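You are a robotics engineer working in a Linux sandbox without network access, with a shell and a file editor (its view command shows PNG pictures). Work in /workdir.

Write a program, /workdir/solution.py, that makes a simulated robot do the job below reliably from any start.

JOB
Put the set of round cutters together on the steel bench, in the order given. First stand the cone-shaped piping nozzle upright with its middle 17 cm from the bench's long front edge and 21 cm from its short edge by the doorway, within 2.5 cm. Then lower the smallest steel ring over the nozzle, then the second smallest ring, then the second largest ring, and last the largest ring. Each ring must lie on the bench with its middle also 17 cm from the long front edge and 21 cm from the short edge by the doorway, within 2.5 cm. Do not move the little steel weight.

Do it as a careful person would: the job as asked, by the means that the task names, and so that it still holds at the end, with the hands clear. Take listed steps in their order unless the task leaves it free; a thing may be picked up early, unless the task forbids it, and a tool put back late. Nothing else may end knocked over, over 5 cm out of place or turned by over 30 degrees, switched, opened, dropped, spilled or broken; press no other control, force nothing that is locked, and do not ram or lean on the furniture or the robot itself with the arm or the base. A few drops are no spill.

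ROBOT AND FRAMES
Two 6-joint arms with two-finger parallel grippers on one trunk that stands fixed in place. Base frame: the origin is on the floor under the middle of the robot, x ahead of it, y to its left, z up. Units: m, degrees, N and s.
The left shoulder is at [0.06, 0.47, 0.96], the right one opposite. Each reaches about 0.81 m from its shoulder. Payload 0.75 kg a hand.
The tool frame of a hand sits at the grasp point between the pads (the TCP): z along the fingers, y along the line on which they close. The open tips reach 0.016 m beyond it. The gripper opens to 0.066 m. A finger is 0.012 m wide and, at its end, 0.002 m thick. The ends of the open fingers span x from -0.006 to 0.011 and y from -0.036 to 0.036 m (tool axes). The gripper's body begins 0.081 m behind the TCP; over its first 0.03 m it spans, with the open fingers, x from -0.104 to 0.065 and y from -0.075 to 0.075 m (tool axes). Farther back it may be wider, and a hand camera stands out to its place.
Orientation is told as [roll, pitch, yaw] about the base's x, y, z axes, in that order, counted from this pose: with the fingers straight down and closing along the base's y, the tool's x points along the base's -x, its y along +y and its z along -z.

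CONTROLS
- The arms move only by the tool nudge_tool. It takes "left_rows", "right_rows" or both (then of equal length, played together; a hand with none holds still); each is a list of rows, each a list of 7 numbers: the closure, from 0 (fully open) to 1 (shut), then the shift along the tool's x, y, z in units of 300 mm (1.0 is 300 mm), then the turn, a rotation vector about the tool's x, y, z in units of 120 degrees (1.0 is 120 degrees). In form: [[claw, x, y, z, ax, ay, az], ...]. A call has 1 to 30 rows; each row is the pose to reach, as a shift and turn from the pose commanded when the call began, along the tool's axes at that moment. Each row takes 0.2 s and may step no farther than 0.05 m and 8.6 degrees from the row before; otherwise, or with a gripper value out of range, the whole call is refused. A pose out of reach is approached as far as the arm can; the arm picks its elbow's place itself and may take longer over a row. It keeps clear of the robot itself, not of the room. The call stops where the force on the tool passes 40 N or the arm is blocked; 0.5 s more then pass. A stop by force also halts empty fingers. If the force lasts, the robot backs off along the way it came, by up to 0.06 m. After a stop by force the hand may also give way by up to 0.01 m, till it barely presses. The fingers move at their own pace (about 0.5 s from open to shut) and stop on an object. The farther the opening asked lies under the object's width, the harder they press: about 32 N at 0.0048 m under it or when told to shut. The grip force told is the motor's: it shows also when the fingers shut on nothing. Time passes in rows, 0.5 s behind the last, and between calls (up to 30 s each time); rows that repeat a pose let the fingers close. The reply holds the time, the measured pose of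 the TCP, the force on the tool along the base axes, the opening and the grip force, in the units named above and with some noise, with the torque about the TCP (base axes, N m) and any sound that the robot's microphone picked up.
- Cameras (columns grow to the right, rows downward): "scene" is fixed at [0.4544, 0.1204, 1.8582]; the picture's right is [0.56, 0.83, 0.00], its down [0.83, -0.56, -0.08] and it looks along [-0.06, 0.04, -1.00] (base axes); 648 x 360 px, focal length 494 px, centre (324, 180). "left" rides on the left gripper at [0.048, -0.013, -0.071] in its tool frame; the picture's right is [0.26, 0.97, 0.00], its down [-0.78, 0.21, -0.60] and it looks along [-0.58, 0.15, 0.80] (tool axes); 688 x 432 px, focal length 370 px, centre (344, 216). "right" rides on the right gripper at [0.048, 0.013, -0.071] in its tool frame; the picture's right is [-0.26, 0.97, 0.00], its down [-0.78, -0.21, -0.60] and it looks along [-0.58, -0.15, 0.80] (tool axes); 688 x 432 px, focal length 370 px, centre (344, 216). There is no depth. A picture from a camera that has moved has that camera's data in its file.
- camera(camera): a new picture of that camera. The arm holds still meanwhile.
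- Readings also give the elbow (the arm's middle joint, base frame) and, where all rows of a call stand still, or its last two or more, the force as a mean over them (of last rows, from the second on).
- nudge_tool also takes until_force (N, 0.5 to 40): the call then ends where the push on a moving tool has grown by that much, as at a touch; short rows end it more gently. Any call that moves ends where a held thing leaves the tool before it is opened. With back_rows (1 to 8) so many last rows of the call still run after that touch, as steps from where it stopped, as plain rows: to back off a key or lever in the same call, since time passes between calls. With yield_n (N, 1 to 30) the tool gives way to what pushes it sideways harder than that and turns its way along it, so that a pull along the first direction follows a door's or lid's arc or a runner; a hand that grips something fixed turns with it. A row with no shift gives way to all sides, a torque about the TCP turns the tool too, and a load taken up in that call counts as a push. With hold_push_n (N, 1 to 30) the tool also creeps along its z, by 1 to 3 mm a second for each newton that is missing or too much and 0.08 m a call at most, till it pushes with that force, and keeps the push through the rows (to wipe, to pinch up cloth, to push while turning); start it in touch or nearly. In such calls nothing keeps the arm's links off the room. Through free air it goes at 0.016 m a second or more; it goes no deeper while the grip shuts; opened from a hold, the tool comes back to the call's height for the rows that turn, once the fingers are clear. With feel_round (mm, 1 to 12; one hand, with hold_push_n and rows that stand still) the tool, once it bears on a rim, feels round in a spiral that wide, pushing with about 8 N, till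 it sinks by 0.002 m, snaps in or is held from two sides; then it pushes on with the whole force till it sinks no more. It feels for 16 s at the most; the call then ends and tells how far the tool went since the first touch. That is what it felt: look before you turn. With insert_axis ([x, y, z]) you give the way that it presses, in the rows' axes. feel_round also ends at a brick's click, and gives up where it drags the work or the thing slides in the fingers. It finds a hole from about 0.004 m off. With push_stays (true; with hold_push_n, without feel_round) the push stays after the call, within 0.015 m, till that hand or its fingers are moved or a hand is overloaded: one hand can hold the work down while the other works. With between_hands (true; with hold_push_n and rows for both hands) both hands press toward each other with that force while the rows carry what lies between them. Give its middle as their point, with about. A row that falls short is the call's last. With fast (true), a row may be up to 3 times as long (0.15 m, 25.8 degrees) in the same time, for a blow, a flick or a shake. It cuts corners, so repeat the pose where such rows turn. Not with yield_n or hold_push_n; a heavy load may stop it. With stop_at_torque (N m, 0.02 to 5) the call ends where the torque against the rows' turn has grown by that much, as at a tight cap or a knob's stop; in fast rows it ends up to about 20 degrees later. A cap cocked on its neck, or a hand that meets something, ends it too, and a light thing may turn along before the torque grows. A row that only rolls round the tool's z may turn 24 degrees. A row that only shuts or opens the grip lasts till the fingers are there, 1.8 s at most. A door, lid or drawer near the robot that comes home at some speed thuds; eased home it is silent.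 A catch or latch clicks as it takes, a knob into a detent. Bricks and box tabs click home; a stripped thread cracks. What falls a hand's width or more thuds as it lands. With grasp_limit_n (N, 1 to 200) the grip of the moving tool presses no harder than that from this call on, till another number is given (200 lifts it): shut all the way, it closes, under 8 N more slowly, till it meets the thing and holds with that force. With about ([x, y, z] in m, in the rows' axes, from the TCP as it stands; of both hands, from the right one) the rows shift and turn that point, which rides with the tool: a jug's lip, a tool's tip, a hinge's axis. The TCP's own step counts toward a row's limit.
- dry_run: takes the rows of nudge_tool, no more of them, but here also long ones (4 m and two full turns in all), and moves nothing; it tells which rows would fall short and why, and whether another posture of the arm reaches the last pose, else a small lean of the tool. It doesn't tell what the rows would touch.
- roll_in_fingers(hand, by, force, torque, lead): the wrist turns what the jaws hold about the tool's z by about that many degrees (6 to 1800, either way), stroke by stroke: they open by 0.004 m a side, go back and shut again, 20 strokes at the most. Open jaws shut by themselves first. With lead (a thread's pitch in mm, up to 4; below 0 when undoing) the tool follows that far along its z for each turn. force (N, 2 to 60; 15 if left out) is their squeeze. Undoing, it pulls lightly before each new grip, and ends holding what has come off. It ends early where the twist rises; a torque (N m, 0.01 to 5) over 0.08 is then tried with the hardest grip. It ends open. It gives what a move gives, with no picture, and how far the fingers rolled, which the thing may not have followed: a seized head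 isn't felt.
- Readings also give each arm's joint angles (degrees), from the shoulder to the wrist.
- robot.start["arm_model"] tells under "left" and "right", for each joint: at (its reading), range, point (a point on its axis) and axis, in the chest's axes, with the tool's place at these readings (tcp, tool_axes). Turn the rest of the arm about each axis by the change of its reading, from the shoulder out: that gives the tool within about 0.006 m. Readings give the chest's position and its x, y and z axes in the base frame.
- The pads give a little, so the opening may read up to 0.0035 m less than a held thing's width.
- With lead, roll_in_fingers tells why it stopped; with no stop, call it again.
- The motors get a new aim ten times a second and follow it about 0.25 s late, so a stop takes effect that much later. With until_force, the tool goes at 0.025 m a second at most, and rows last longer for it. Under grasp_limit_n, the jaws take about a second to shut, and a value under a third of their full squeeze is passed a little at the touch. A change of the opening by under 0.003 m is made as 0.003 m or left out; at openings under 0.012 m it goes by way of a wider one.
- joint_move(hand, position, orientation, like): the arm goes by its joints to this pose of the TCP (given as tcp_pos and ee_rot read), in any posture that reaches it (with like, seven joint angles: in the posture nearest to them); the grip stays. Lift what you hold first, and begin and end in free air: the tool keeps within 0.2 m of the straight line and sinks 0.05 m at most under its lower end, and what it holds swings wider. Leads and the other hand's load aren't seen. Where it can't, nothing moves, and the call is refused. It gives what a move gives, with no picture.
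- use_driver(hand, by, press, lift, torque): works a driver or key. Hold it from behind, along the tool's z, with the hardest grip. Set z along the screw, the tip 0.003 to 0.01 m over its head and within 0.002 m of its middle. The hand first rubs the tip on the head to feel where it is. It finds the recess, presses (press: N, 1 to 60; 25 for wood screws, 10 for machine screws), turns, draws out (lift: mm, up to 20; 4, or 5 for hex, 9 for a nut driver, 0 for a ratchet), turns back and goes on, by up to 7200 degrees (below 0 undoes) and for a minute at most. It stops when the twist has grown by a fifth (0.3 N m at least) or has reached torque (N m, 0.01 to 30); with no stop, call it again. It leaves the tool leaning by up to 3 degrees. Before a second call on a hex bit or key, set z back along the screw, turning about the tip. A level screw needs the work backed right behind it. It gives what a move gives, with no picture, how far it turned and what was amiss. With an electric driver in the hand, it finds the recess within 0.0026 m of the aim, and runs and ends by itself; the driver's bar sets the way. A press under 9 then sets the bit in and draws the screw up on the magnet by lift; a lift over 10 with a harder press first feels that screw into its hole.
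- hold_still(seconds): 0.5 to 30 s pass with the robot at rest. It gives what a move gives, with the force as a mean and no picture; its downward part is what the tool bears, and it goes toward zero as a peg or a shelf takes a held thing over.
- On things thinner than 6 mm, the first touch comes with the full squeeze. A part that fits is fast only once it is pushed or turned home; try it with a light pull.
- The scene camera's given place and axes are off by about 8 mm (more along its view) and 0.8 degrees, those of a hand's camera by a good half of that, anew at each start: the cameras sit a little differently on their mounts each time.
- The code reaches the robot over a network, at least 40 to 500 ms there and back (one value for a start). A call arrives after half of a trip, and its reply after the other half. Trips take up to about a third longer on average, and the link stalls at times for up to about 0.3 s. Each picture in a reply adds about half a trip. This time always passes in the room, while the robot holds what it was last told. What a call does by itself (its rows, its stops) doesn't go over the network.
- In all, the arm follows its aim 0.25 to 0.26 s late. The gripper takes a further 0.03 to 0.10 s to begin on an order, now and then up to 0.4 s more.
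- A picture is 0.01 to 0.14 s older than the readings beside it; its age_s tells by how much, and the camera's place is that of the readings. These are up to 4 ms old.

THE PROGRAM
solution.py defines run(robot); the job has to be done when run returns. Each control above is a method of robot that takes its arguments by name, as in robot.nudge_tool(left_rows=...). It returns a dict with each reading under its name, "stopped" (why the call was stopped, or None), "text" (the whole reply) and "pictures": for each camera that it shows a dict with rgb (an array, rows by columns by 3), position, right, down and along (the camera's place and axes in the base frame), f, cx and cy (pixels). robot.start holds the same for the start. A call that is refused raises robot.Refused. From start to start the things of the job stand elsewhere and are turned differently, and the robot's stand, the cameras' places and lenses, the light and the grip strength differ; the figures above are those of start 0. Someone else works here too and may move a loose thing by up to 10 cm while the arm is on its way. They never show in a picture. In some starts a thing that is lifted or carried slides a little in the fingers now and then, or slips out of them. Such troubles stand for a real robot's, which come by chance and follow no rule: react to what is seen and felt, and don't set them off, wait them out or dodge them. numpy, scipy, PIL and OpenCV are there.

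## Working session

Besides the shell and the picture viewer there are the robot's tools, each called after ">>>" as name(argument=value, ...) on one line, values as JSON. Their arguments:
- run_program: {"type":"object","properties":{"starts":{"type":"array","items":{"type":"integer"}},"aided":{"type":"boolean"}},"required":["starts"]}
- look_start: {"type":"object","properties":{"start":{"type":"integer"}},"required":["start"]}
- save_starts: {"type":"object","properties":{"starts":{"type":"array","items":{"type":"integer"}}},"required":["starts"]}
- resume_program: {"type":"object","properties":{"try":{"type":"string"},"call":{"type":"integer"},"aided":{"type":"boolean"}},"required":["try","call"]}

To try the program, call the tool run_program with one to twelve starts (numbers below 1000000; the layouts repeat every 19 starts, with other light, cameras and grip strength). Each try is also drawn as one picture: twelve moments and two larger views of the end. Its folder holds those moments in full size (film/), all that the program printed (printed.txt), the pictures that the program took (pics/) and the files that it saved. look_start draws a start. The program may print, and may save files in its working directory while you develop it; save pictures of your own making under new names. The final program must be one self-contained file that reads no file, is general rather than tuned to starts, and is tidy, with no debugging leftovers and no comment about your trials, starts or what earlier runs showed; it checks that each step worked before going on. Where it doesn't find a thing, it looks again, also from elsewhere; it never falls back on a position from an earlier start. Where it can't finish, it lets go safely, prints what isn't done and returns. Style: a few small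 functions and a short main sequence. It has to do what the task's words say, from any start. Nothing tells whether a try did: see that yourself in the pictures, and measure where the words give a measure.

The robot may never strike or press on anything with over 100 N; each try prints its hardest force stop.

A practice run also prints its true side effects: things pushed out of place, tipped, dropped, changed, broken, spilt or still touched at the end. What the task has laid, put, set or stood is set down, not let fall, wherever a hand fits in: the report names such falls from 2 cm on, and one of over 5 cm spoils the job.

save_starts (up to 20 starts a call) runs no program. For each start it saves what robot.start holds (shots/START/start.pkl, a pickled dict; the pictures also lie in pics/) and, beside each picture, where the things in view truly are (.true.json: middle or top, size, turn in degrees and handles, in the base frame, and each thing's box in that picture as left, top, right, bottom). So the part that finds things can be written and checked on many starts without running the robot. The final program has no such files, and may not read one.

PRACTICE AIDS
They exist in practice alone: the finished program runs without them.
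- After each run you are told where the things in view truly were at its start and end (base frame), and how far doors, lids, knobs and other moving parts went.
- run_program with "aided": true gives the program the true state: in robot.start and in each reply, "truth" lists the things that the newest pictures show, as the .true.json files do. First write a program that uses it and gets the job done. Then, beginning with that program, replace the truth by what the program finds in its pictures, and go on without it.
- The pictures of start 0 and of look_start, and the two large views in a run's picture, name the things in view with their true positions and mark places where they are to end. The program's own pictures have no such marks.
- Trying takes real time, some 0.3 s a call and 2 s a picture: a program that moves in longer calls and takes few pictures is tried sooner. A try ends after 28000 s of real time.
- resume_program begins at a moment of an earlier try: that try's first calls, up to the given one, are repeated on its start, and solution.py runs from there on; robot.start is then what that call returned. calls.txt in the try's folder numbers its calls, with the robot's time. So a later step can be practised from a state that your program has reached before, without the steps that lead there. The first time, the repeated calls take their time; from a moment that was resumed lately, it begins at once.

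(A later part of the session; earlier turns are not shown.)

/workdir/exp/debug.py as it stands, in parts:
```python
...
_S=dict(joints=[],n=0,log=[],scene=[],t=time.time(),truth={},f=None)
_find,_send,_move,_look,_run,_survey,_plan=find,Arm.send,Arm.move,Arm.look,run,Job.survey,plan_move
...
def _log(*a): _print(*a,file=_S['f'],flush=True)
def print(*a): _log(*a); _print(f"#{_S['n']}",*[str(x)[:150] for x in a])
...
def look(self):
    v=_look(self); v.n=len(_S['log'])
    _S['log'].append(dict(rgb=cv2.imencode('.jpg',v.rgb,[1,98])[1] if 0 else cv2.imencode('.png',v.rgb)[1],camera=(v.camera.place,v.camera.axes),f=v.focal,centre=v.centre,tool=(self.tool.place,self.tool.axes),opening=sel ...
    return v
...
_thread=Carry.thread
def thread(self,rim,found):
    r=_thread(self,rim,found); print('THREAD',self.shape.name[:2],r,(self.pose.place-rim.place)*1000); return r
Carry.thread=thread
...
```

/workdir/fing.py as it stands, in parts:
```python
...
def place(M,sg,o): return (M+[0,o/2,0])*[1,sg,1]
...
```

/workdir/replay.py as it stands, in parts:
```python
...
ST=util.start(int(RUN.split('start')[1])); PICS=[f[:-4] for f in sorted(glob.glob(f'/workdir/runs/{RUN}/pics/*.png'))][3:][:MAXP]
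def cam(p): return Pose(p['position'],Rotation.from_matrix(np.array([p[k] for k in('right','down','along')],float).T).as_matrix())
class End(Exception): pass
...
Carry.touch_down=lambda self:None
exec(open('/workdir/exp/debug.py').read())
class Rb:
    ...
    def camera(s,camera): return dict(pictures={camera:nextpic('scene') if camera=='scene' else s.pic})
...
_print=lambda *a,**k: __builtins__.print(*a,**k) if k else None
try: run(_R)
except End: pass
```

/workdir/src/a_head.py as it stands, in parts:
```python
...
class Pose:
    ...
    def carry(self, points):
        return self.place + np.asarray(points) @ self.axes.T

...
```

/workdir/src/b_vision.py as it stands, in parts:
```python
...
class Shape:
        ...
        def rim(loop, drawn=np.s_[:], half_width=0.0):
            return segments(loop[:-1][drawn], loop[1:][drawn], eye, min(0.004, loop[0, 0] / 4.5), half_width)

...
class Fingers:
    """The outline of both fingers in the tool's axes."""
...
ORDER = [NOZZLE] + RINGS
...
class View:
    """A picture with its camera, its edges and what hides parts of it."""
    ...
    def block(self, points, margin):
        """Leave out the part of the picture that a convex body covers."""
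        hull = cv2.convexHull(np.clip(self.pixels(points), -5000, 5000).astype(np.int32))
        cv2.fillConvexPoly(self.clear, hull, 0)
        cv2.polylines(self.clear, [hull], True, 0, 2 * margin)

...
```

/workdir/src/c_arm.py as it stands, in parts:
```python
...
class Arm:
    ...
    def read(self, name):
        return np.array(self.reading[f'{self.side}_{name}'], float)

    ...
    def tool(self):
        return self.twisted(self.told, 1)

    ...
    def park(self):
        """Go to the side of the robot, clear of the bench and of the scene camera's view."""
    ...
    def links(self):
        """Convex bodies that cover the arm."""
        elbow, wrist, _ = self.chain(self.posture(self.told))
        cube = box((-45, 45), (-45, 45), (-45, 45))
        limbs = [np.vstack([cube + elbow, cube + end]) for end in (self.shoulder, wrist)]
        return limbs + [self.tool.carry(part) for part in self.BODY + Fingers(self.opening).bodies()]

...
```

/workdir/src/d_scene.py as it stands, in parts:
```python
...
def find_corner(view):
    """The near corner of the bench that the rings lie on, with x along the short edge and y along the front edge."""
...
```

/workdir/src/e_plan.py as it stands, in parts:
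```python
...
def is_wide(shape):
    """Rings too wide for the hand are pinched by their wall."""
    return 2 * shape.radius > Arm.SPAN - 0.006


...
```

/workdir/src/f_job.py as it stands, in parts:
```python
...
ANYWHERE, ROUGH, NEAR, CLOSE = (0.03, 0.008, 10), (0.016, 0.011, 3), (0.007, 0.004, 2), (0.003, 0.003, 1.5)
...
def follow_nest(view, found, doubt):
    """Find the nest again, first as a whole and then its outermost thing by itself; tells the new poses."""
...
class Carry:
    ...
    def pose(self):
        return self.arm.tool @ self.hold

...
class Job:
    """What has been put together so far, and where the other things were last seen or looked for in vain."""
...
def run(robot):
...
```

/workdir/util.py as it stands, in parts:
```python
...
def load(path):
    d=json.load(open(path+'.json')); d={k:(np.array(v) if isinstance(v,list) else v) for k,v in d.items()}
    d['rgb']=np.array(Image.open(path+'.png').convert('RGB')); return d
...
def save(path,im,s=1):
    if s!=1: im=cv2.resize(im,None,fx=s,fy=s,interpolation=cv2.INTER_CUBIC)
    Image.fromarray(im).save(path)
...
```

View /workdir/pics/a.png

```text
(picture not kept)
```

```bash
cd /workdir; export OMP_NUM_THREADS=1 OPENBLAS_NUM_THREADS=1; python - <<'E'
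from util import *
ims=[]
for n,box in ((271,(280,0,688,300)),(277,(280,0,688,300)),(283,(380,0,688,260)),(285,(380,0,688,260))):
    p=load(f'runs/048_start100/pics/{n:03d}_right'); x0,y0,x1,y1=box
    ims.append(cv2.resize(p['rgb'][y0:y1,x0:x1],(900,700),interpolation=cv2.INTER_CUBIC)); print(n,p['position'])
save('pics/a.png',np.vstack([np.hstack(ims[:2]),np.hstack(ims[2:])]))
E
(timeout 560 python replay.py 048_start100 58 > /tmp/rep100.txt 2>&1; tail -5 /tmp/rep100.txt; tail -70 runs/rep_048_start100/log.txt | cut -c1-220)
```

```text
271 [ 0.57   -0.0777  1.0455]
277 [ 0.578  -0.0737  1.0212]
283 [ 0.5885 -0.1135  1.0811]
285 [ 0.5986 -0.139   1.12  ]
  [ 091_scene ]
SURVEY goal [584.6 -81.4] nest off [ 5.4 -0.6] {'44': [540, -246], '74': [436, -152], '64': [524, -150], '54': [482, -68]} [[848, -278], [708, 134]] new [] t 53 call 4
PLAN 44 mm  r -35/0 s3.5
    [ 540. -246.  900.] [590. -82.] offset [ 4.7  2.3 -4.2] twist [-4.3 -1.1  0. ]
 #4 r inspect z102 err [0. 0. 0.] 0.0 F [ 1 -1 -1] o66.0
  [ 095_right ]
   pic9 44 mm ring sup 0.85 share 1.00 d [ 3.1 -5.1  2.8] [-1.4 -0.3  0. ] lean 1 inspect
   pic9 44 mm ring sup 0.85 share 1.00 d [-0. -0.  0.] [-0.1 -0.  -0. ] lean 2 is_false_ring
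   pic9 54 mm ring sup 0.80 share 1.00 d [-0.5 -1.8  0.2] [-3.6  1.  -0. ] lean 5 is_false_ring
 #4 r read_nest z106 err [0. 0. 0.] 0.0 F [ 0 -2 -1] o66.0
  [ 097_right ]
   pic10 nozzle sup 0.78 share 1.00 d [ 1.5  1.1 -7.5] [  0.1   0.1 -15.3] lean 0 read_nest
 #4 r take z62 err [0. 0. 0.] 0.0 F [ 1 -1 -1] o61.6
 #4 r take z50 err [0. 0. 0.] 0.0 F [ 1 -1 -1] o61.6
  [ 102_right ]
   pic11 44 mm ring sup 0.85 share 1.00 d [-0.1  0.4  0.1] [-0.1 -0.2 -0. ] lean 0 sight_again
 #4 r take z25 err [0. 0. 0.] 0.0 F [ 1 -1 -1] o61.6
 #4 r take z65 err [0. 0. 0.] 0.0 F [ 1 -1 -1] o41.6
 #4 r bring_over z76 err [0. 0. 0.] 0.0 F [ 0 -2 -1] o41.6
  [ 107_right ]
   pic12 44 mm ring sup 0.79 share 0.83 d [ 0.  -0.3 -0.4] [1.6 0.1 0. ] lean 2 check
   pic12 44 mm ring sup 0.79 share 0.83 d [ 0.  -0.3 -0.4] [1.6 0.1 0. ] lean 2 check
 #4 r bring_over z74 err [0. 0. 0.] 0.0 F [ 0 -2 -1] o41.6
  [ 110_right ]
   pic13 44 mm ring sup 0.85 share 0.82 d [0. 0. 0.] [-0. -0. -0.] lean 1 check
   pic13 44 mm ring sup 0.84 share 0.83 d [ 0. -0.  0.] [-0. -0. -0.] lean 1 check
   pic13 Nestno sup 0.79 share 1.00 d [-1.5  0.2 -0.5] [-1.2  0.1  0. ] lean 1 follow_nest
      foot [ 1.4 -3.3 14. ] askew 2.4 
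   pic13 nozzle sup 0.80 share 1.00 d [ 0.  0. -0.] [ 0.  -0.  -1.3] lean 1 follow_nest
      foot [ 1.4 -3.3 14. ] askew 2.4 
 #4 r sink z69 err [0. 0. 0.] 0.0 F [ 0 -2 -1] o41.6
  [ 113_right ]
   pic14 44 mm ring sup 0.85 share 0.85 d [ 0.  -0.1  0. ] [-0.1 -0.  -0. ] lean 1 check
   pic14 44 mm ring sup 0.84 share 0.83 d [ 0. -0.  0.] [-0.1 -0.   0. ] lean 1 check
   pic14 Nestno sup 0.78 share 1.00 d [-0.  -0.4 -0.2] [ 0.1 -0.4  0. ] lean 1 follow_nest
      foot [-2.3 -1.6  6.1] askew 1.9 
   pic14 nozzle sup 0.80 share 1.00 d [ 0.  -0.  -0.3] [ 0.  -0.  -1.6] lean 1 follow_nest
      foot [-2.3 -1.6  6.4] askew 1.9 
 #4 r sink z61 err [0. 0. 0.] 0.0 F [ 0 -2 -1] o41.6
 #4 r sink z56 err [0. 0. 0.] 0.0 F [ 0 -2 -1] o41.6
 #4 r sink z51 err [0. 0. 0.] 0.0 F [ 0 -2 -1] o41.6
 #4 r sink z46 err [0. 0. 0.] 0.0 F [ 0 -2 -1] o41.6
 #4 r sink z41 err [0. 0. 0.] 0.0 F [ 0 -2 -1] o41.6
  [ 118_right ]
   pic15 44 mm ring sup 0.76 share 0.83 d [ 0.1 -0.1 -0.1] [-0.3 -0.1 -0. ] lean 1 thread
THREAD 44 True [ -1.4   1.7 -23.2]
 #4 r let_go z77 err [0. 0. 0.] 0.0 F [ 0 -2 -1] o61.6
 #4 r confirm z99 err [0. 0. 0.] 0.0 F [ 0 -2 -1] o66.0
  [ 127_right ]
   pic16 Nest44 sup 0.84 share 1.00 d [-0.4  0.4  4.8] [-0.3  0.2  0. ] lean 0 seek_at_nest
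  [ 130_scene ]
SURVEY goal [584.6 -81.4] nest off [ 5.4 -0.6] {'74': [436, -152], '54': [482, -68], '64': [524, -150]} [[848, -278], [708, 134]] new [] t 65 call 5
PLAN 54 mm  r +25/0 s1.4 ASIDE
    [482. -68. 900.] [ 536. -244.] offset [ 8.7  0.8 -7.1] twist [-2.8 -1.5  0. ]
 #5 r inspect z78 err [0. 0. 0.] 0.0 F [ 0 -2 -1] o66.0
  [ 133_right ]
   pic17 54 mm ring sup 0.76 share 1.00 d [-1.1 -4.6  1.1] [-1.6 -0.9 -0. ] lean 2 inspect
   pic17 54 mm ring sup 0.76 share 1.00 d [-0. -0.  0.] [-0.  0. -0.] lean 2 is_false_ring
   pic17 64 mm ring sup 0.65 share 1.00 d [ 0.1 -0.2  0. ] [-0.3 -0.2  0. ] lean 2 is_false_ring
 #5 r take z68 err [0. 0. 0.] 0.0 F [ 0 -2 -1] o66.0
 #5 r take z55 err [0. 0. 0.] 0.0 F [ 0 -2 -1] o66.0
  [ 137_right ]
   pic18 54 mm ring sup 0.83 share 1.00 d [-3.7  0.7  0.8] [ 0.1 -0.  -0. ] lean 0 sight_again
 #5 r take z28 err [0. 0. 0.] 0.0 F [ 0 -2 -1] o66.0
 #5 r take z68 err [0. 0. 0.] 0.0 F [ 0 -2 -1] o51.6
 #5 r set_down z68 err [0. 0. 0.] 0.0 F [ 1 -2 -1] o51.6
  [ 148_scene ]
DIVERGES: wanted right
 #5 r let_go z113 err [0. 0. 0.] 0.0 F [ 1 -1 -1] o66.0
real 74 pics 19
```

View /workdir/pics/a.png

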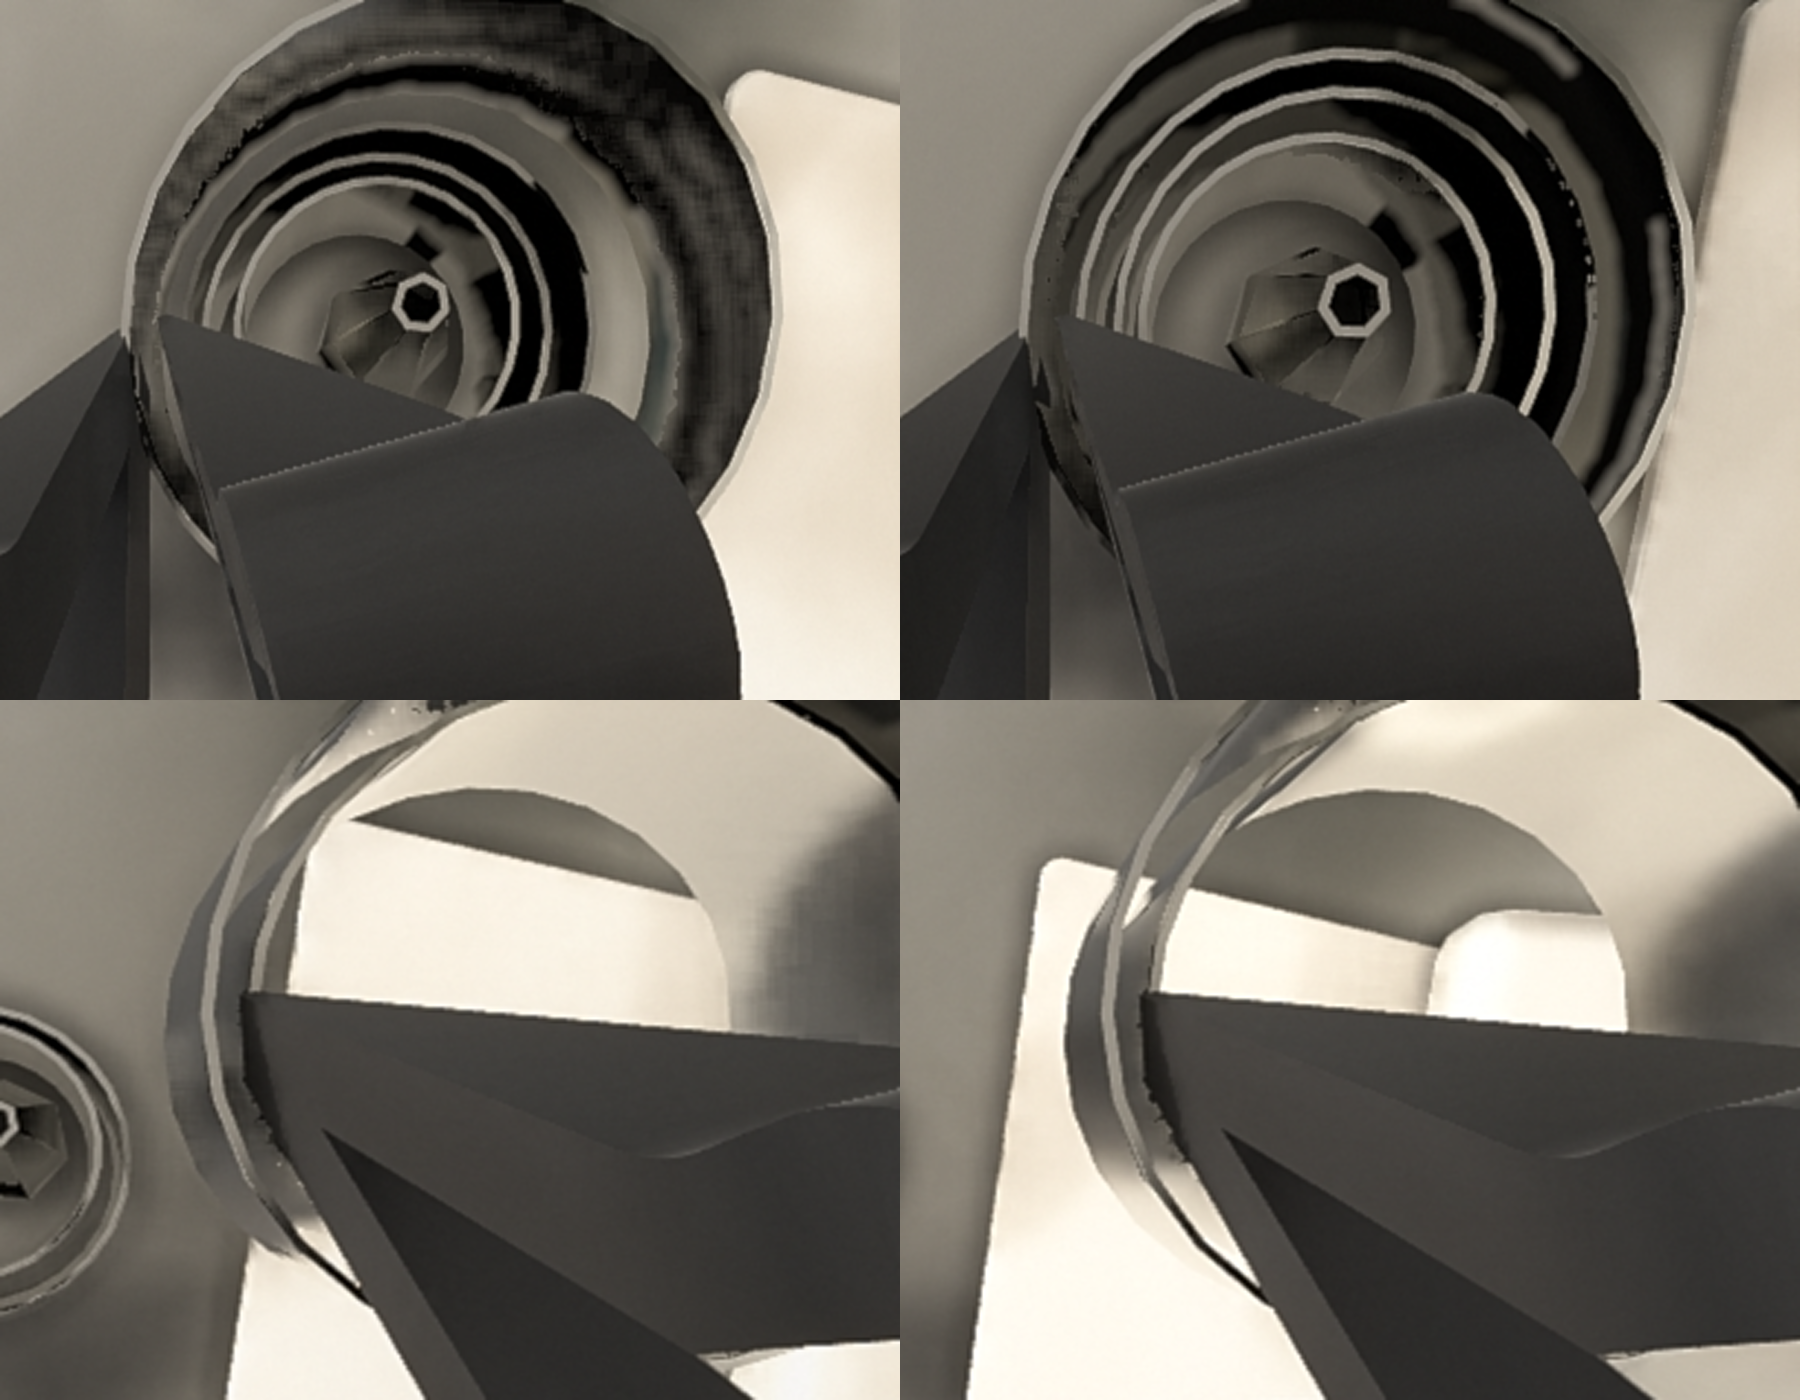

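```bash
cd /workdir; export OMP_NUM_THREADS=1 OPENBLAS_NUM_THREADS=1
python - <<'E'
s=open('replay.py').read()
s=s.replace("def cam(p)","FROM=int(os.environ.get('FROM',0)); FIRST=PICS[0]; PICS=[f for f in PICS if int(os.path.basename(f)[:3])>=FROM]\ndef cam(p)")
s=s.replace("try: run(_R)","""if FROM:
    _ji=Job.__init__
    def _jinit(self,robot):
        _ji(self,robot); self.placed=ORDER[:int(os.environ['PLACED'])]; self.first_view=View(util.load(FIRST))
        for a in self.arms: a.park()
        for link in self.arms[0].links()+self.arms[1].links(): self.first_view.block(link,2)
        self.corner=find_corner(self.first_view)
        for a in self.arms: a.offset=np.array(eval(os.environ.get('OFF','0,0,0')))/1000; a.twist=np.radians(eval(os.environ.get('TW','0,0,0')))
    Job.__init__=_jinit
try: run(_R)""")
open('replay.py','w').write(s)
E
FROM=213 PLACED=3 OFF=8,0,-7 TW=-3,-1.5,0 timeout 560 python replay.py 048_start100 62 > /tmp/rep100.txt 2>&1; cat runs/rep_048_start100/log.txt | grep -v "err \[0" | cut -c1-220
```

```text
  [ 213_scene ]
SURVEY goal [584.6 -81.4] nest off [ 7.4 -2.6] {'74': [436, -152], '64': [524, -150]} [[848, -278], [708, 134]] new [] t 17 call 1
PLAN 64 mm  r -40/1 s4.2
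    [ 524. -150.  900.] [592. -84.] offset [ 8.  0. -7.] twist [-3.  -1.5  0. ]
  [ 215_right ]
   pic0 64 mm ring sup 0.88 share 1.00 d [0.5 1.5 7. ] [-0.1 -0.2  0. ] lean 0 inspect
   pic0 64 mm ring sup 0.88 share 1.00 d [-0. -0.  0.] [-0. -0. -0.] lean 0 is_false_ring
   pic0 74 mm ring sup 0.80 share 1.00 d [-0.9 -0.7 -0.2] [-1.7  1.9 -0. ] lean 2 is_false_ring
  [ 217_right ]
   pic1 Nest54 sup 0.81 share 1.00 d [ 0.8  1.1 -3.6] [-0.3  0.3  0. ] lean 0 read_nest
   pic1 Nest44 sup 0.79 share 0.85 d [-2.2  1.2  0.6] [ 0.  0. -0.] lean 0 read_nest
   pic1 nozzle sup 0.77 share 1.00 d [-0.1 -1.6  0.1] [ -0.1  -0.1 -16.4] lean 0 read_nest
  [ 222_right ]
   pic2 64 mm ring sup 0.85 share 0.79 d [ 1.1  1.9 -0.5] [0.1 0.1 0. ] lean 0 sight_again
  [ 229_right ]
   pic3 64 mm ring sup 0.83 share 0.49 d [-1.7 -3.4 -2. ] [ 1.7  1.6 -0. ] lean 2 check
   pic3 64 mm ring sup 0.87 share 0.48 d [-1.6 -4.9  0.4] [ 2.   0.5 -0. ] lean 2 check
  [ 231_right ]
   pic4 64 mm ring sup 0.91 share 0.48 d [ 0.  -0.1  0.1] [0.3 0.  0. ] lean 2 check
   pic4 64 mm ring sup 0.91 share 0.48 d [ 0.  -0.1  0.2] [0.3 0.  0. ] lean 2 check
   pic4 Nest54+44+no sup 0.90 share 0.14 d [-0.1  3.4  0.2] [ 0.1 -0.6 -0. ] lean 0 follow_nest
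      foot [ 1.2 -7.6 35.8] askew 2.1 
   pic4 Nest54 sup 0.85 share 0.25 d [ 0.2  0.  -0.2] [ 0. -0.  0.] lean 0 follow_nest
      foot [ 1.  -7.7 36. ] askew 2.1 
  [ 238_right ]
   pic5 64 mm ring sup 0.90 share 0.48 d [ 0.   0.2 -0.4] [0.  0.1 0. ] lean 2 check
   pic5 64 mm ring sup 0.90 share 0.48 d [ 0.   0.2 -0.4] [-0.   0.1  0. ] lean 2 check
   pic5 Nest54+44+no sup 0.86 share 0.25 d [-0.5 -0.9  1.1] [-0.2  0.8 -0. ] lean 1 follow_nest
      foot [-0.  -3.3  5.7] askew 2.1 
   pic5 Nest54 sup 0.85 share 0.30 d [-0.1 -0.4  0.1] [-0.  0.  0.] lean 1 follow_nest
      foot [ 0.1 -2.9  5.6] askew 2.1 
  [ 243_right ]
   pic6 64 mm ring sup 0.85 share 0.40 d [-1.7  6.   3.3] [10.3  5.1  0.2] lean 12 thread
THREAD 64 False [ -1.5  -1.  -16.9]
 #1 r lower_over z85 err [ 0.  0. -0.] 0.0 F [ 0 -2 -1] o1.0
  [ 248_right ]
   pic7 64 mm ring sup 0.27 share 0.47 d [ 9.6 -9.5 -0.7] [ 3.2 -1.1 -0.1] lean 5 check
   pic7 64 mm ring sup 0.36 share 0.52 d [  9.6 -12.5  -6.7] [-3.3  2.5  0.1] lean 4 check
   pic7 Nest54+44+no sup 0.73 share 0.20 d [-3.2 -1.6  1.3] [ 2.2  3.8 -0. ] lean 5 follow_nest
      foot [-28.6 -15.9  32.1] askew 3.3 
   pic7 Nest54 sup 0.90 share 0.24 d [-0.1  0.7  0.2] [-0. -0.  0.] lean 5 follow_nest
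      foot [-28.5 -16.6  31.9] askew 3.3 
  [ 251_scene ]
DIVERGES: wanted right
  [ 253_right ]
  [ 255_right ]
   pic9 Nest64 sup 0.86 share 1.00 d [-5.8 -1.1 -1.2] [ 0.  -0.3 -0. ] lean 0 seek_at_nest
real 29 pics 10
```

```bash
cd /workdir; export OMP_NUM_THREADS=1 OPENBLAS_NUM_THREADS=1
FROM=251 PLACED=4 OFF=8,0,-3 TW=-3,-1.5,0 timeout 560 python replay.py 048_start100 62 > /tmp/rep100.txt 2>&1; cat runs/rep_048_start100/log.txt | grep -v "err \[0" | cut -c1-220; python vw.py rep_048_start100 3 4 5 6
```

```text
  [ 251_scene ]
SURVEY goal [584.6 -81.4] nest off [ 3.4 -2.6] {'74': [436, -152]} [[848, -278], [710, 134]] new [] t 16 call 1
PLAN 74 mm  r -35/-1 s1.9
    [ 436. -152.  900.] [588. -84.] offset [ 8.  0. -3.] twist [-3.  -1.5  0. ]
  [ 253_right ]
   pic0 74 mm ring sup 0.86 share 1.00 d [ 0.1 -0.5  1.8] [-0.8 -0.1 -0. ] lean 1 inspect
   pic0 74 mm ring sup 0.86 share 1.00 d [-0. -0. -0.] [-0. -0.  0.] lean 1 is_false_ring
  [ 255_right ]
   pic1 Nest64 sup 0.86 share 1.00 d [-0.6  1.8 -3.7] [ 0.2 -0.5 -0. ] lean 1 read_nest
   pic1 Nest54 sup 0.83 share 1.00 d [-2.1  2.  -0.1] [ 0. -0.  0.] lean 1 read_nest
   pic1 Nest44 sup 0.82 share 1.00 d [2.4 1.9 0.2] [-0. -0. -0.] lean 1 read_nest
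   pic1 nozzle sup 0.81 share 1.00 d [ 4.2 -4.   0.1] [  0.1   0.1 -18.2] lean 1 read_nest
  [ 260_right ]
   pic2 74 mm ring sup 0.86 share 0.66 d [-1.2 -1.8  0.3] [ 0.2 -0.4 -0. ] lean 0 sight_again
  [ 265_right ]
   pic3 74 mm ring sup 0.79 share 0.44 d [-4.  -2.1  0.3] [-0.1 -2.1  0. ] lean 2 check
   pic3 74 mm ring sup 0.80 share 0.44 d [-4.  -2.1  0.3] [-0.1 -2.1  0. ] lean 3 check
  [ 267_right ]
   pic4 74 mm ring sup 0.88 share 0.44 d [ 0.2  0.1 -0.2] [-0. -0. -0.] lean 3 check
   pic4 74 mm ring sup 0.88 share 0.44 d [ 0.2  0.1 -0.3] [-0. -0. -0.] lean 3 check
   pic4 Nest64+54+44+no sup 0.83 share 0.52 d [-2.2 -1.9 -0.5] [-0.1 -0.4 -0. ] lean 1 follow_nest
      foot [ 1.3  3.1 26.4] askew 1.7 
   pic4 Nest64 sup 0.85 share 0.45 d [ 0.2  0.2 -0.3] [0. 0. 0.] lean 1 follow_nest
      foot [ 1.1  2.9 26.7] askew 1.7 
  [ 271_right ]
   pic5 74 mm ring sup 0.77 share 0.44 d [0.4 0.8 0.4] [ 2.8 -3.3  0.1] lean 7 check
   pic5 74 mm ring sup 0.79 share 0.45 d [ 0.4  1.  -0.1] [ 2.8 -4.7  0.2] lean 8 check
   pic5 Nest64+54+44+no sup 0.81 share 0.64 d [ 0.5 -0.3  0.5] [0.1 0.  0. ] lean 1 follow_nest
      foot [-1.9 -0.6  8.9] askew 6.9 
   pic5 Nest64 sup 0.81 share 0.51 d [ 0.4  0.4 -0.3] [0. 0. 0.] lean 1 follow_nest
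      foot [-2.3 -1.1  9.1] askew 6.9 
  [ 277_right ]
   pic6 74 mm ring sup 0.91 share 0.21 d [ 0.2 -0.5 -0.2] [-3.1  4.7 -0.1] lean 2 thread
THREAD 74 True [ -1.2  -0.  -16.5]
  [ 283_right ]
  [ 285_right ]
  [ 288_scene ]
SURVEY goal [584.6 -81.4] nest off [ -8.6 -12.6] {} [[848, -278], [710, 134]] new [] t 42 call 2
PLAN 74 mm  r +60/-1 s52.4 ASIDE
    [676. -26. 900.] [506.  -4.] offset [ 7.4  2.8 -3.2] twist [-2.3 -2.   0. ]
  [ 290_right ]
   pic9 74 mm ring sup 0.55 share 0.78 d [ 21.8 -31.1  54. ] [1.  0.3 0. ] lean 1 inspect
  [ 293_right ]
   pic10 74 mm ring sup 0.33 share 1.00 d [ 20.8 -53.   14.1] [0.9 1.2 0. ] lean 1 inspect
   pic10 74 mm ring sup 0.76 share 0.71 d [-30.9 -78.5 -20. ] [2.9 0.7 0. ] lean 3 seek
Trouble: the 74 mm ring is not where it seemed to be
  [ 295_scene ]
SURVEY goal [584.6 -81.4] nest off [ -8.6 -12.6] {} [[848, -278], [710, 134]] new [] t 83 call 3
PLAN 74 mm  r +40/-1 s43.6 ASIDE
    [584.5 -85.8 900. ] [506.  -4.] offset [ 7.4  2.8 -3.2] twist [-2.3 -2.   0. ]
  [ 297_right ]
   pic11 74 mm ring sup 0.62 share 1.00 d [ 49.5   7.6 -24.8] [0.2 0.2 0. ] lean 0 inspect
   pic11 74 mm ring sup 0.61 share 1.00 d [ 49.6   7.7 -24.8] [0.2 0.1 0. ] lean 0 seek
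  [ 300_right ]
   pic12 74 mm ring sup 0.78 share 0.61 d [  8.9  37.7 -20.9] [-4.3  3.3 -0. ] lean 5 inspect
   pic12 74 mm ring sup 0.76 share 0.61 d [-0.  0.  0.] [-0. -0.  0.] lean 5 is_false_ring
PLAN 74 mm  l +55/1 s6.5 ASIDE
    [598.9 -40.4 902.9] [ 476. -124.] offset [ 7.4  2.8 -3.2] twist [-3.  -1.5  0. ]
real 127 pics 13
```

View /workdir/pics/a.png

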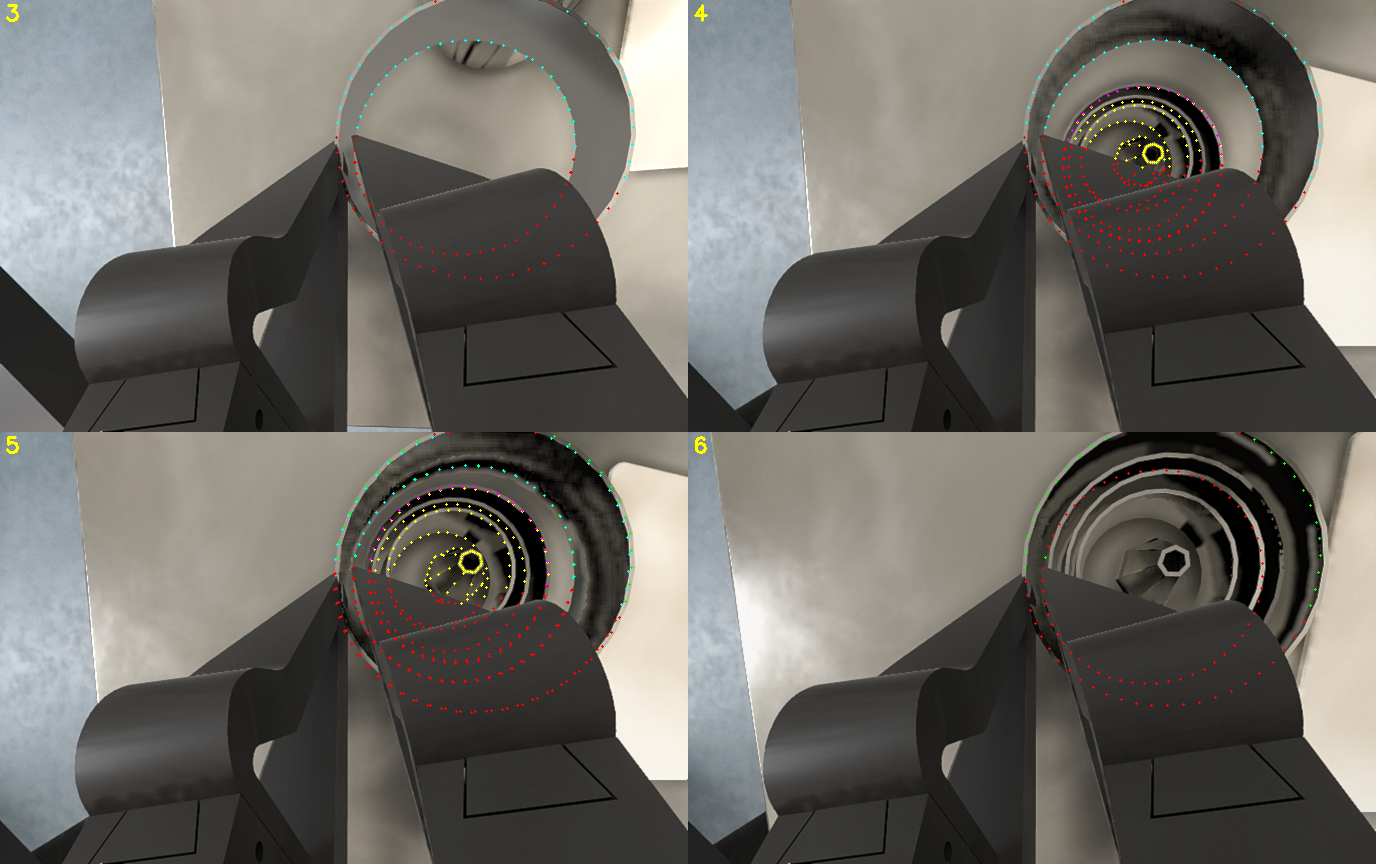

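```bash
cd /workdir; ls exp; cat > exp/wedge.py <<'E'
import numpy as np
from scipy.spatial.transform import Rotation
def show(tag,r):
    R=Rotation.from_euler('xyz',r['right_ee_rot'],degrees=True).as_matrix()@np.diag([-1.,1,-1])
    print(tag,'tcp',r['right_tcp_pos'],r['right_ee_rot'],'F',r['right_wrist_force'],'open',r['right_opening'],r['right_grasp_force'],r['stopped'])
    return R
def look(robot):
    r=robot.camera(camera='right')
    for o in r.get('truth') or []:
        if o['name'] in('pastry ring','star piping nozzle'): print('    ',{k:v for k,v in o.items() if k in('size','centre','tilt')})
def run(robot):
    show('start',robot.start); look(robot)
    c=1-0.014/0.066
    r=robot.nudge_tool(right_rows=[[c,0,0,0,0,0,0]]*4); show('open',r); look(robot)
    for k in range(3):
        r=robot.nudge_tool(right_rows=[[c,0,0,-0.005/0.3,0,0,0]]*3); show('back',r); look(robot)
E
cp exp/wedge.py solution.py; sed -n 236,248p runs/048_start100/calls.txt
```

```text
debug.py
drop.py
far.py
grasp.py
hold.py
hyst.py
noz.pkl
noz_head.py
nozgrip.py
park.py
resume.py
stress.py
until.py
236 513.8 s camera
237 516.9 s nudge_tool
238 518.3 s nudge_tool
239 519.8 s nudge_tool
240 521.2 s nudge_tool
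241 522.5 s nudge_tool
242 522.6 s camera
243 524.7 s nudge_tool
244 526.5 s nudge_tool
245 528.2 s nudge_tool
246 531.0 s nudge_tool
247 531.1 s camera
248 541.8 s nudge_tool
```

>>> resume_program(try="048_start100", call=242, aided=true)

```text
start 100: the program ran to its end; ended at 529 s after 9 calls; force stops 0; side effects: ring is still touched; ring is still touched; picture: runs/050_start100/film.png
truly, at the start (base frame, m): star piping nozzle middle [0.685, 0.11, 0.921], turned 120.0 degrees; pastry ring middle [0.636, -0.023, 0.915], turned 1.0 degrees; pastry ring middle [0.484, -0.066, 0.915], turned 164.0 degrees; pastry ring middle [0.528, -0.146, 0.915], turned -45.0 degrees; pastry ring middle [0.44, -0.15, 0.915], turned -45.0 degrees; bench scraper middle [0.646, -0.178, 0.911], turned -55.0 degrees
truly, at the end (base frame, m): star piping nozzle middle [0.594, -0.08, 0.921], turned 128.0 degrees; pastry ring middle [0.591, -0.084, 0.915], turned 60.0 degrees; pastry ring middle [0.59, -0.086, 0.915], turned 132.0 degrees; pastry ring middle [0.59, -0.086, 0.925], turned -48.0 degrees; pastry ring middle [0.59, -0.086, 0.935], turned -59.0 degrees; bench scraper middle [0.646, -0.178, 0.911], turned -55.0 degrees; test weight middle [0.712, 0.136, 0.913], turned -45.0 degrees; mixing bowl middle [0.832, -0.069, 0.938], turned -135.0 degrees; dome bonbon mould middle [0.797, -0.316, 0.912], turned -135.0 degrees
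tart tcp [0.5603, -0.0659, 0.9415] [-4.5, 29.7, -132.2] F [26.3, 18.8, 1.0] open 0.0034 27.4 None
     {'centre': [0.594, -0.08, 0.921], 'size': [0.024, 0.024, 0.042], 'tilt': 0}
     {'centre': [0.591, -0.079, 0.915], 'size': [0.044, 0.042, 0.03], 'tilt': 0}
     {'centre': [0.592, -0.08, 0.915], 'size': [0.054, 0.051, 0.03], 'tilt': 0}
     {'centre': [0.592, -0.08, 0.915], 'size': [0.064, 0.061, 0.03], 'tilt': 0}
     {'centre': [0.591, -0.08, 0.926], 'size': [0.074, 0.07, 0.03], 'tilt': 2}
open tcp [0.5598, -0.0654, 0.9423] [-4.6, 29.8, -132.2] F [7.0, 5.8, -5.4] open 0.0144 0.2 None
     {'centre': [0.594, -0.08, 0.921], 'size': [0.024, 0.024, 0.042], 'tilt': 0}
     {'centre': [0.594, -0.081, 0.915], 'size': [0.044, 0.042, 0.03], 'tilt': 0}
     {'centre': [0.595, -0.082, 0.915], 'size': [0.054, 0.051, 0.03], 'tilt': 0}
     {'centre': [0.596, -0.082, 0.915], 'size': [0.064, 0.061, 0.03], 'tilt': 1}
     {'centre': [0.596, -0.082, 0.926], 'size': [0.074, 0.07, 0.03], 'tilt': 2}
back tcp [0.5572, -0.0675, 0.9436] [-4.7, 29.5, -132.2] F [27.2, 19.5, 0.1] open 0.0144 0.0 None
     {'centre': [0.594, -0.08, 0.921], 'size': [0.024, 0.024, 0.042], 'tilt': 0}
     {'centre': [0.594, -0.081, 0.915], 'size': [0.044, 0.042, 0.03], 'tilt': 0}
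     {'centre': [0.594, -0.083, 0.915], 'size': [0.054, 0.051, 0.03], 'tilt': 0}
     {'centre': [0.593, -0.084, 0.916], 'size': [0.064, 0.061, 0.03], 'tilt': 2}
     {'centre': [0.593, -0.084, 0.927], 'size': [0.074, 0.07, 0.03], 'tilt': 1}
back tcp [0.5565, -0.0678, 0.9473] [-4.6, 29.7, -132.2] F [20.8, 15.9, -2.2] open 0.0144 0.1 None
     {'centre': [0.594, -0.08, 0.921], 'size': [0.024, 0.024, 0.042], 'tilt': 0}
     {'centre': [0.594, -0.081, 0.915], 'size': [0.044, 0.042, 0.03], 'tilt': 0}
     {'centre': [0.593, -0.083, 0.915], 'size': [0.054, 0.051, 0.03], 'tilt': 0}
     {'centre': [0.592, -0.084, 0.919], 'size': [0.064, 0.061, 0.03], 'tilt': 2}
     {'centre': [0.592, -0.084, 0.93], 'size': [0.074, 0.07, 0.03], 'tilt': 1}
back tcp [0.5545, -0.0696, 0.9524] [-4.7, 29.8, -132.2] F [25.2, 17.8, -0.5] open 0.0144 0.0 None
     {'centre': [0.594, -0.08, 0.921], 'size': [0.024, 0.024, 0.042], 'tilt': 0}
     {'centre': [0.591, -0.084, 0.915], 'size': [0.044, 0.042, 0.03], 'tilt': 0}
     {'centre': [0.59, -0.086, 0.915], 'size': [0.054, 0.051, 0.03], 'tilt': 0}
     {'centre': [0.59, -0.086, 0.925], 'size': [0.064, 0.061, 0.03], 'tilt': 2}
     {'centre': [0.59, -0.086, 0.935], 'size': [0.074, 0.07, 0.03], 'tilt': 1}
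```

```bash
cd /workdir; cp old/final_048.py solution.py; ls runs | tail -50 | grep -v rep_ | tail -3
```

```text
048_start98
048_start99
050_start100
```

```bash
cd /workdir; export OMP_NUM_THREADS=1 OPENBLAS_NUM_THREADS=1
python - <<'E'
s=open('exp/debug.py').read()
old="""    r=_thread(self,rim,found); print('THREAD',self.shape.name[:2],r,(self.pose.place-rim.place)*1000); return r"""
new="""    n=len(_S['log']); r=_thread(self,rim,found); print('THREAD',self.shape.name[:2],r,(self.pose.place-rim.place)*1000)
    if is_wide(self.shape) and len(_S['log'])>n:
        v=_S['view']; tip=self.arm.tool.carry(Fingers.BLADE)[:,2].min(); v.screens=[(self.shape,self.pose)]
        try: s,p=next(iter(follow_nest(v,found,CLOSE).items())); again=(tip-p.place[2]-s.height)*1000
        except Trouble: again=np.nan
        _log('TIP %s tilt %+.0f by readings %.1f by picture %.1f  depth in ring %.1f'%(self.shape.name[:2],self.plan.tilt,(tip-rim.place[2])*1000,again,(self.pose.place[2]+.03-tip)*1000),r)
    return r"""
assert old in s
s=s.replace(old,new).replace("v=_look(self); v.n=len(_S['log'])","v=_S['view']=_look(self); v.n=len(_S['log'])")
open('exp/debug.py','w').write(s)
E
(FROM=251 PLACED=4 OFF=8,0,-3 TW=-3,-1.5,0 python replay.py 048_start100 7; for s in 95 96 97 98 99; do timeout 400 python replay.py 048_start$s; done) >/dev/null 2>&1 &
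(for s in 101 102 103 104 105 106; do timeout 400 python replay.py 048_start$s; done) >/dev/null 2>&1; wait; grep "TIP\|DIVERGES" runs/rep_048_start*/log.txt
```

```text
runs/rep_048_start101/log.txt:TIP 64 tilt -30 by readings 43.1 by picture 42.4  depth in ring 11.6 True
runs/rep_048_start101/log.txt:DIVERGES: wanted scene
runs/rep_048_start102/log.txt:DIVERGES: wanted scene
runs/rep_048_start103/log.txt:TIP 64 tilt -15 by readings 4.2 by picture 2.5  depth in ring 11.0 True
runs/rep_048_start103/log.txt:TIP 74 tilt -15 by readings 1.2 by picture 0.9  depth in ring 11.4 True
runs/rep_048_start104/log.txt:DIVERGES: wanted scene
runs/rep_048_start105/log.txt:TIP 64 tilt -35 by readings 45.6 by picture 42.6  depth in ring 10.0 True
runs/rep_048_start105/log.txt:DIVERGES: wanted scene
runs/rep_048_start106/log.txt:TIP 64 tilt -30 by readings 4.2 by picture 5.7  depth in ring 11.3 True
runs/rep_048_start106/log.txt:TIP 74 tilt -40 by readings 1.3 by picture 0.8  depth in ring 13.8 True
runs/rep_048_start95/log.txt:TIP 64 tilt -25 by readings 4.2 by picture 4.1  depth in ring 11.2 True
runs/rep_048_start95/log.txt:TIP 74 tilt -20 by readings 3.4 by picture 4.9  depth in ring 7.9 True
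runs/rep_048_start96/log.txt:TIP 64 tilt -20 by readings 4.4 by picture 4.2  depth in ring 10.9 True
runs/rep_048_start96/log.txt:DIVERGES: wanted left
runs/rep_048_start97/log.txt:DIVERGES: wanted scene
runs/rep_048_start98/log.txt:TIP 64 tilt -20 by readings -0.3 by picture -0.5  depth in ring 12.3 True
runs/rep_048_start98/log.txt:TIP 74 tilt -10 by readings 44.2 by picture 42.6  depth in ring 8.1 True
runs/rep_048_start98/log.txt:DIVERGES: wanted scene
runs/rep_048_start99/log.txt:TIP 64 tilt -20 by readings 3.0 by picture 3.7  depth in ring 9.0 True
runs/rep_048_start99/log.txt:TIP 74 tilt -20 by readings 47.9 by picture 48.5  depth in ring 7.0 True
runs/rep_048_start99/log.txt:DIVERGES: wanted scene
```

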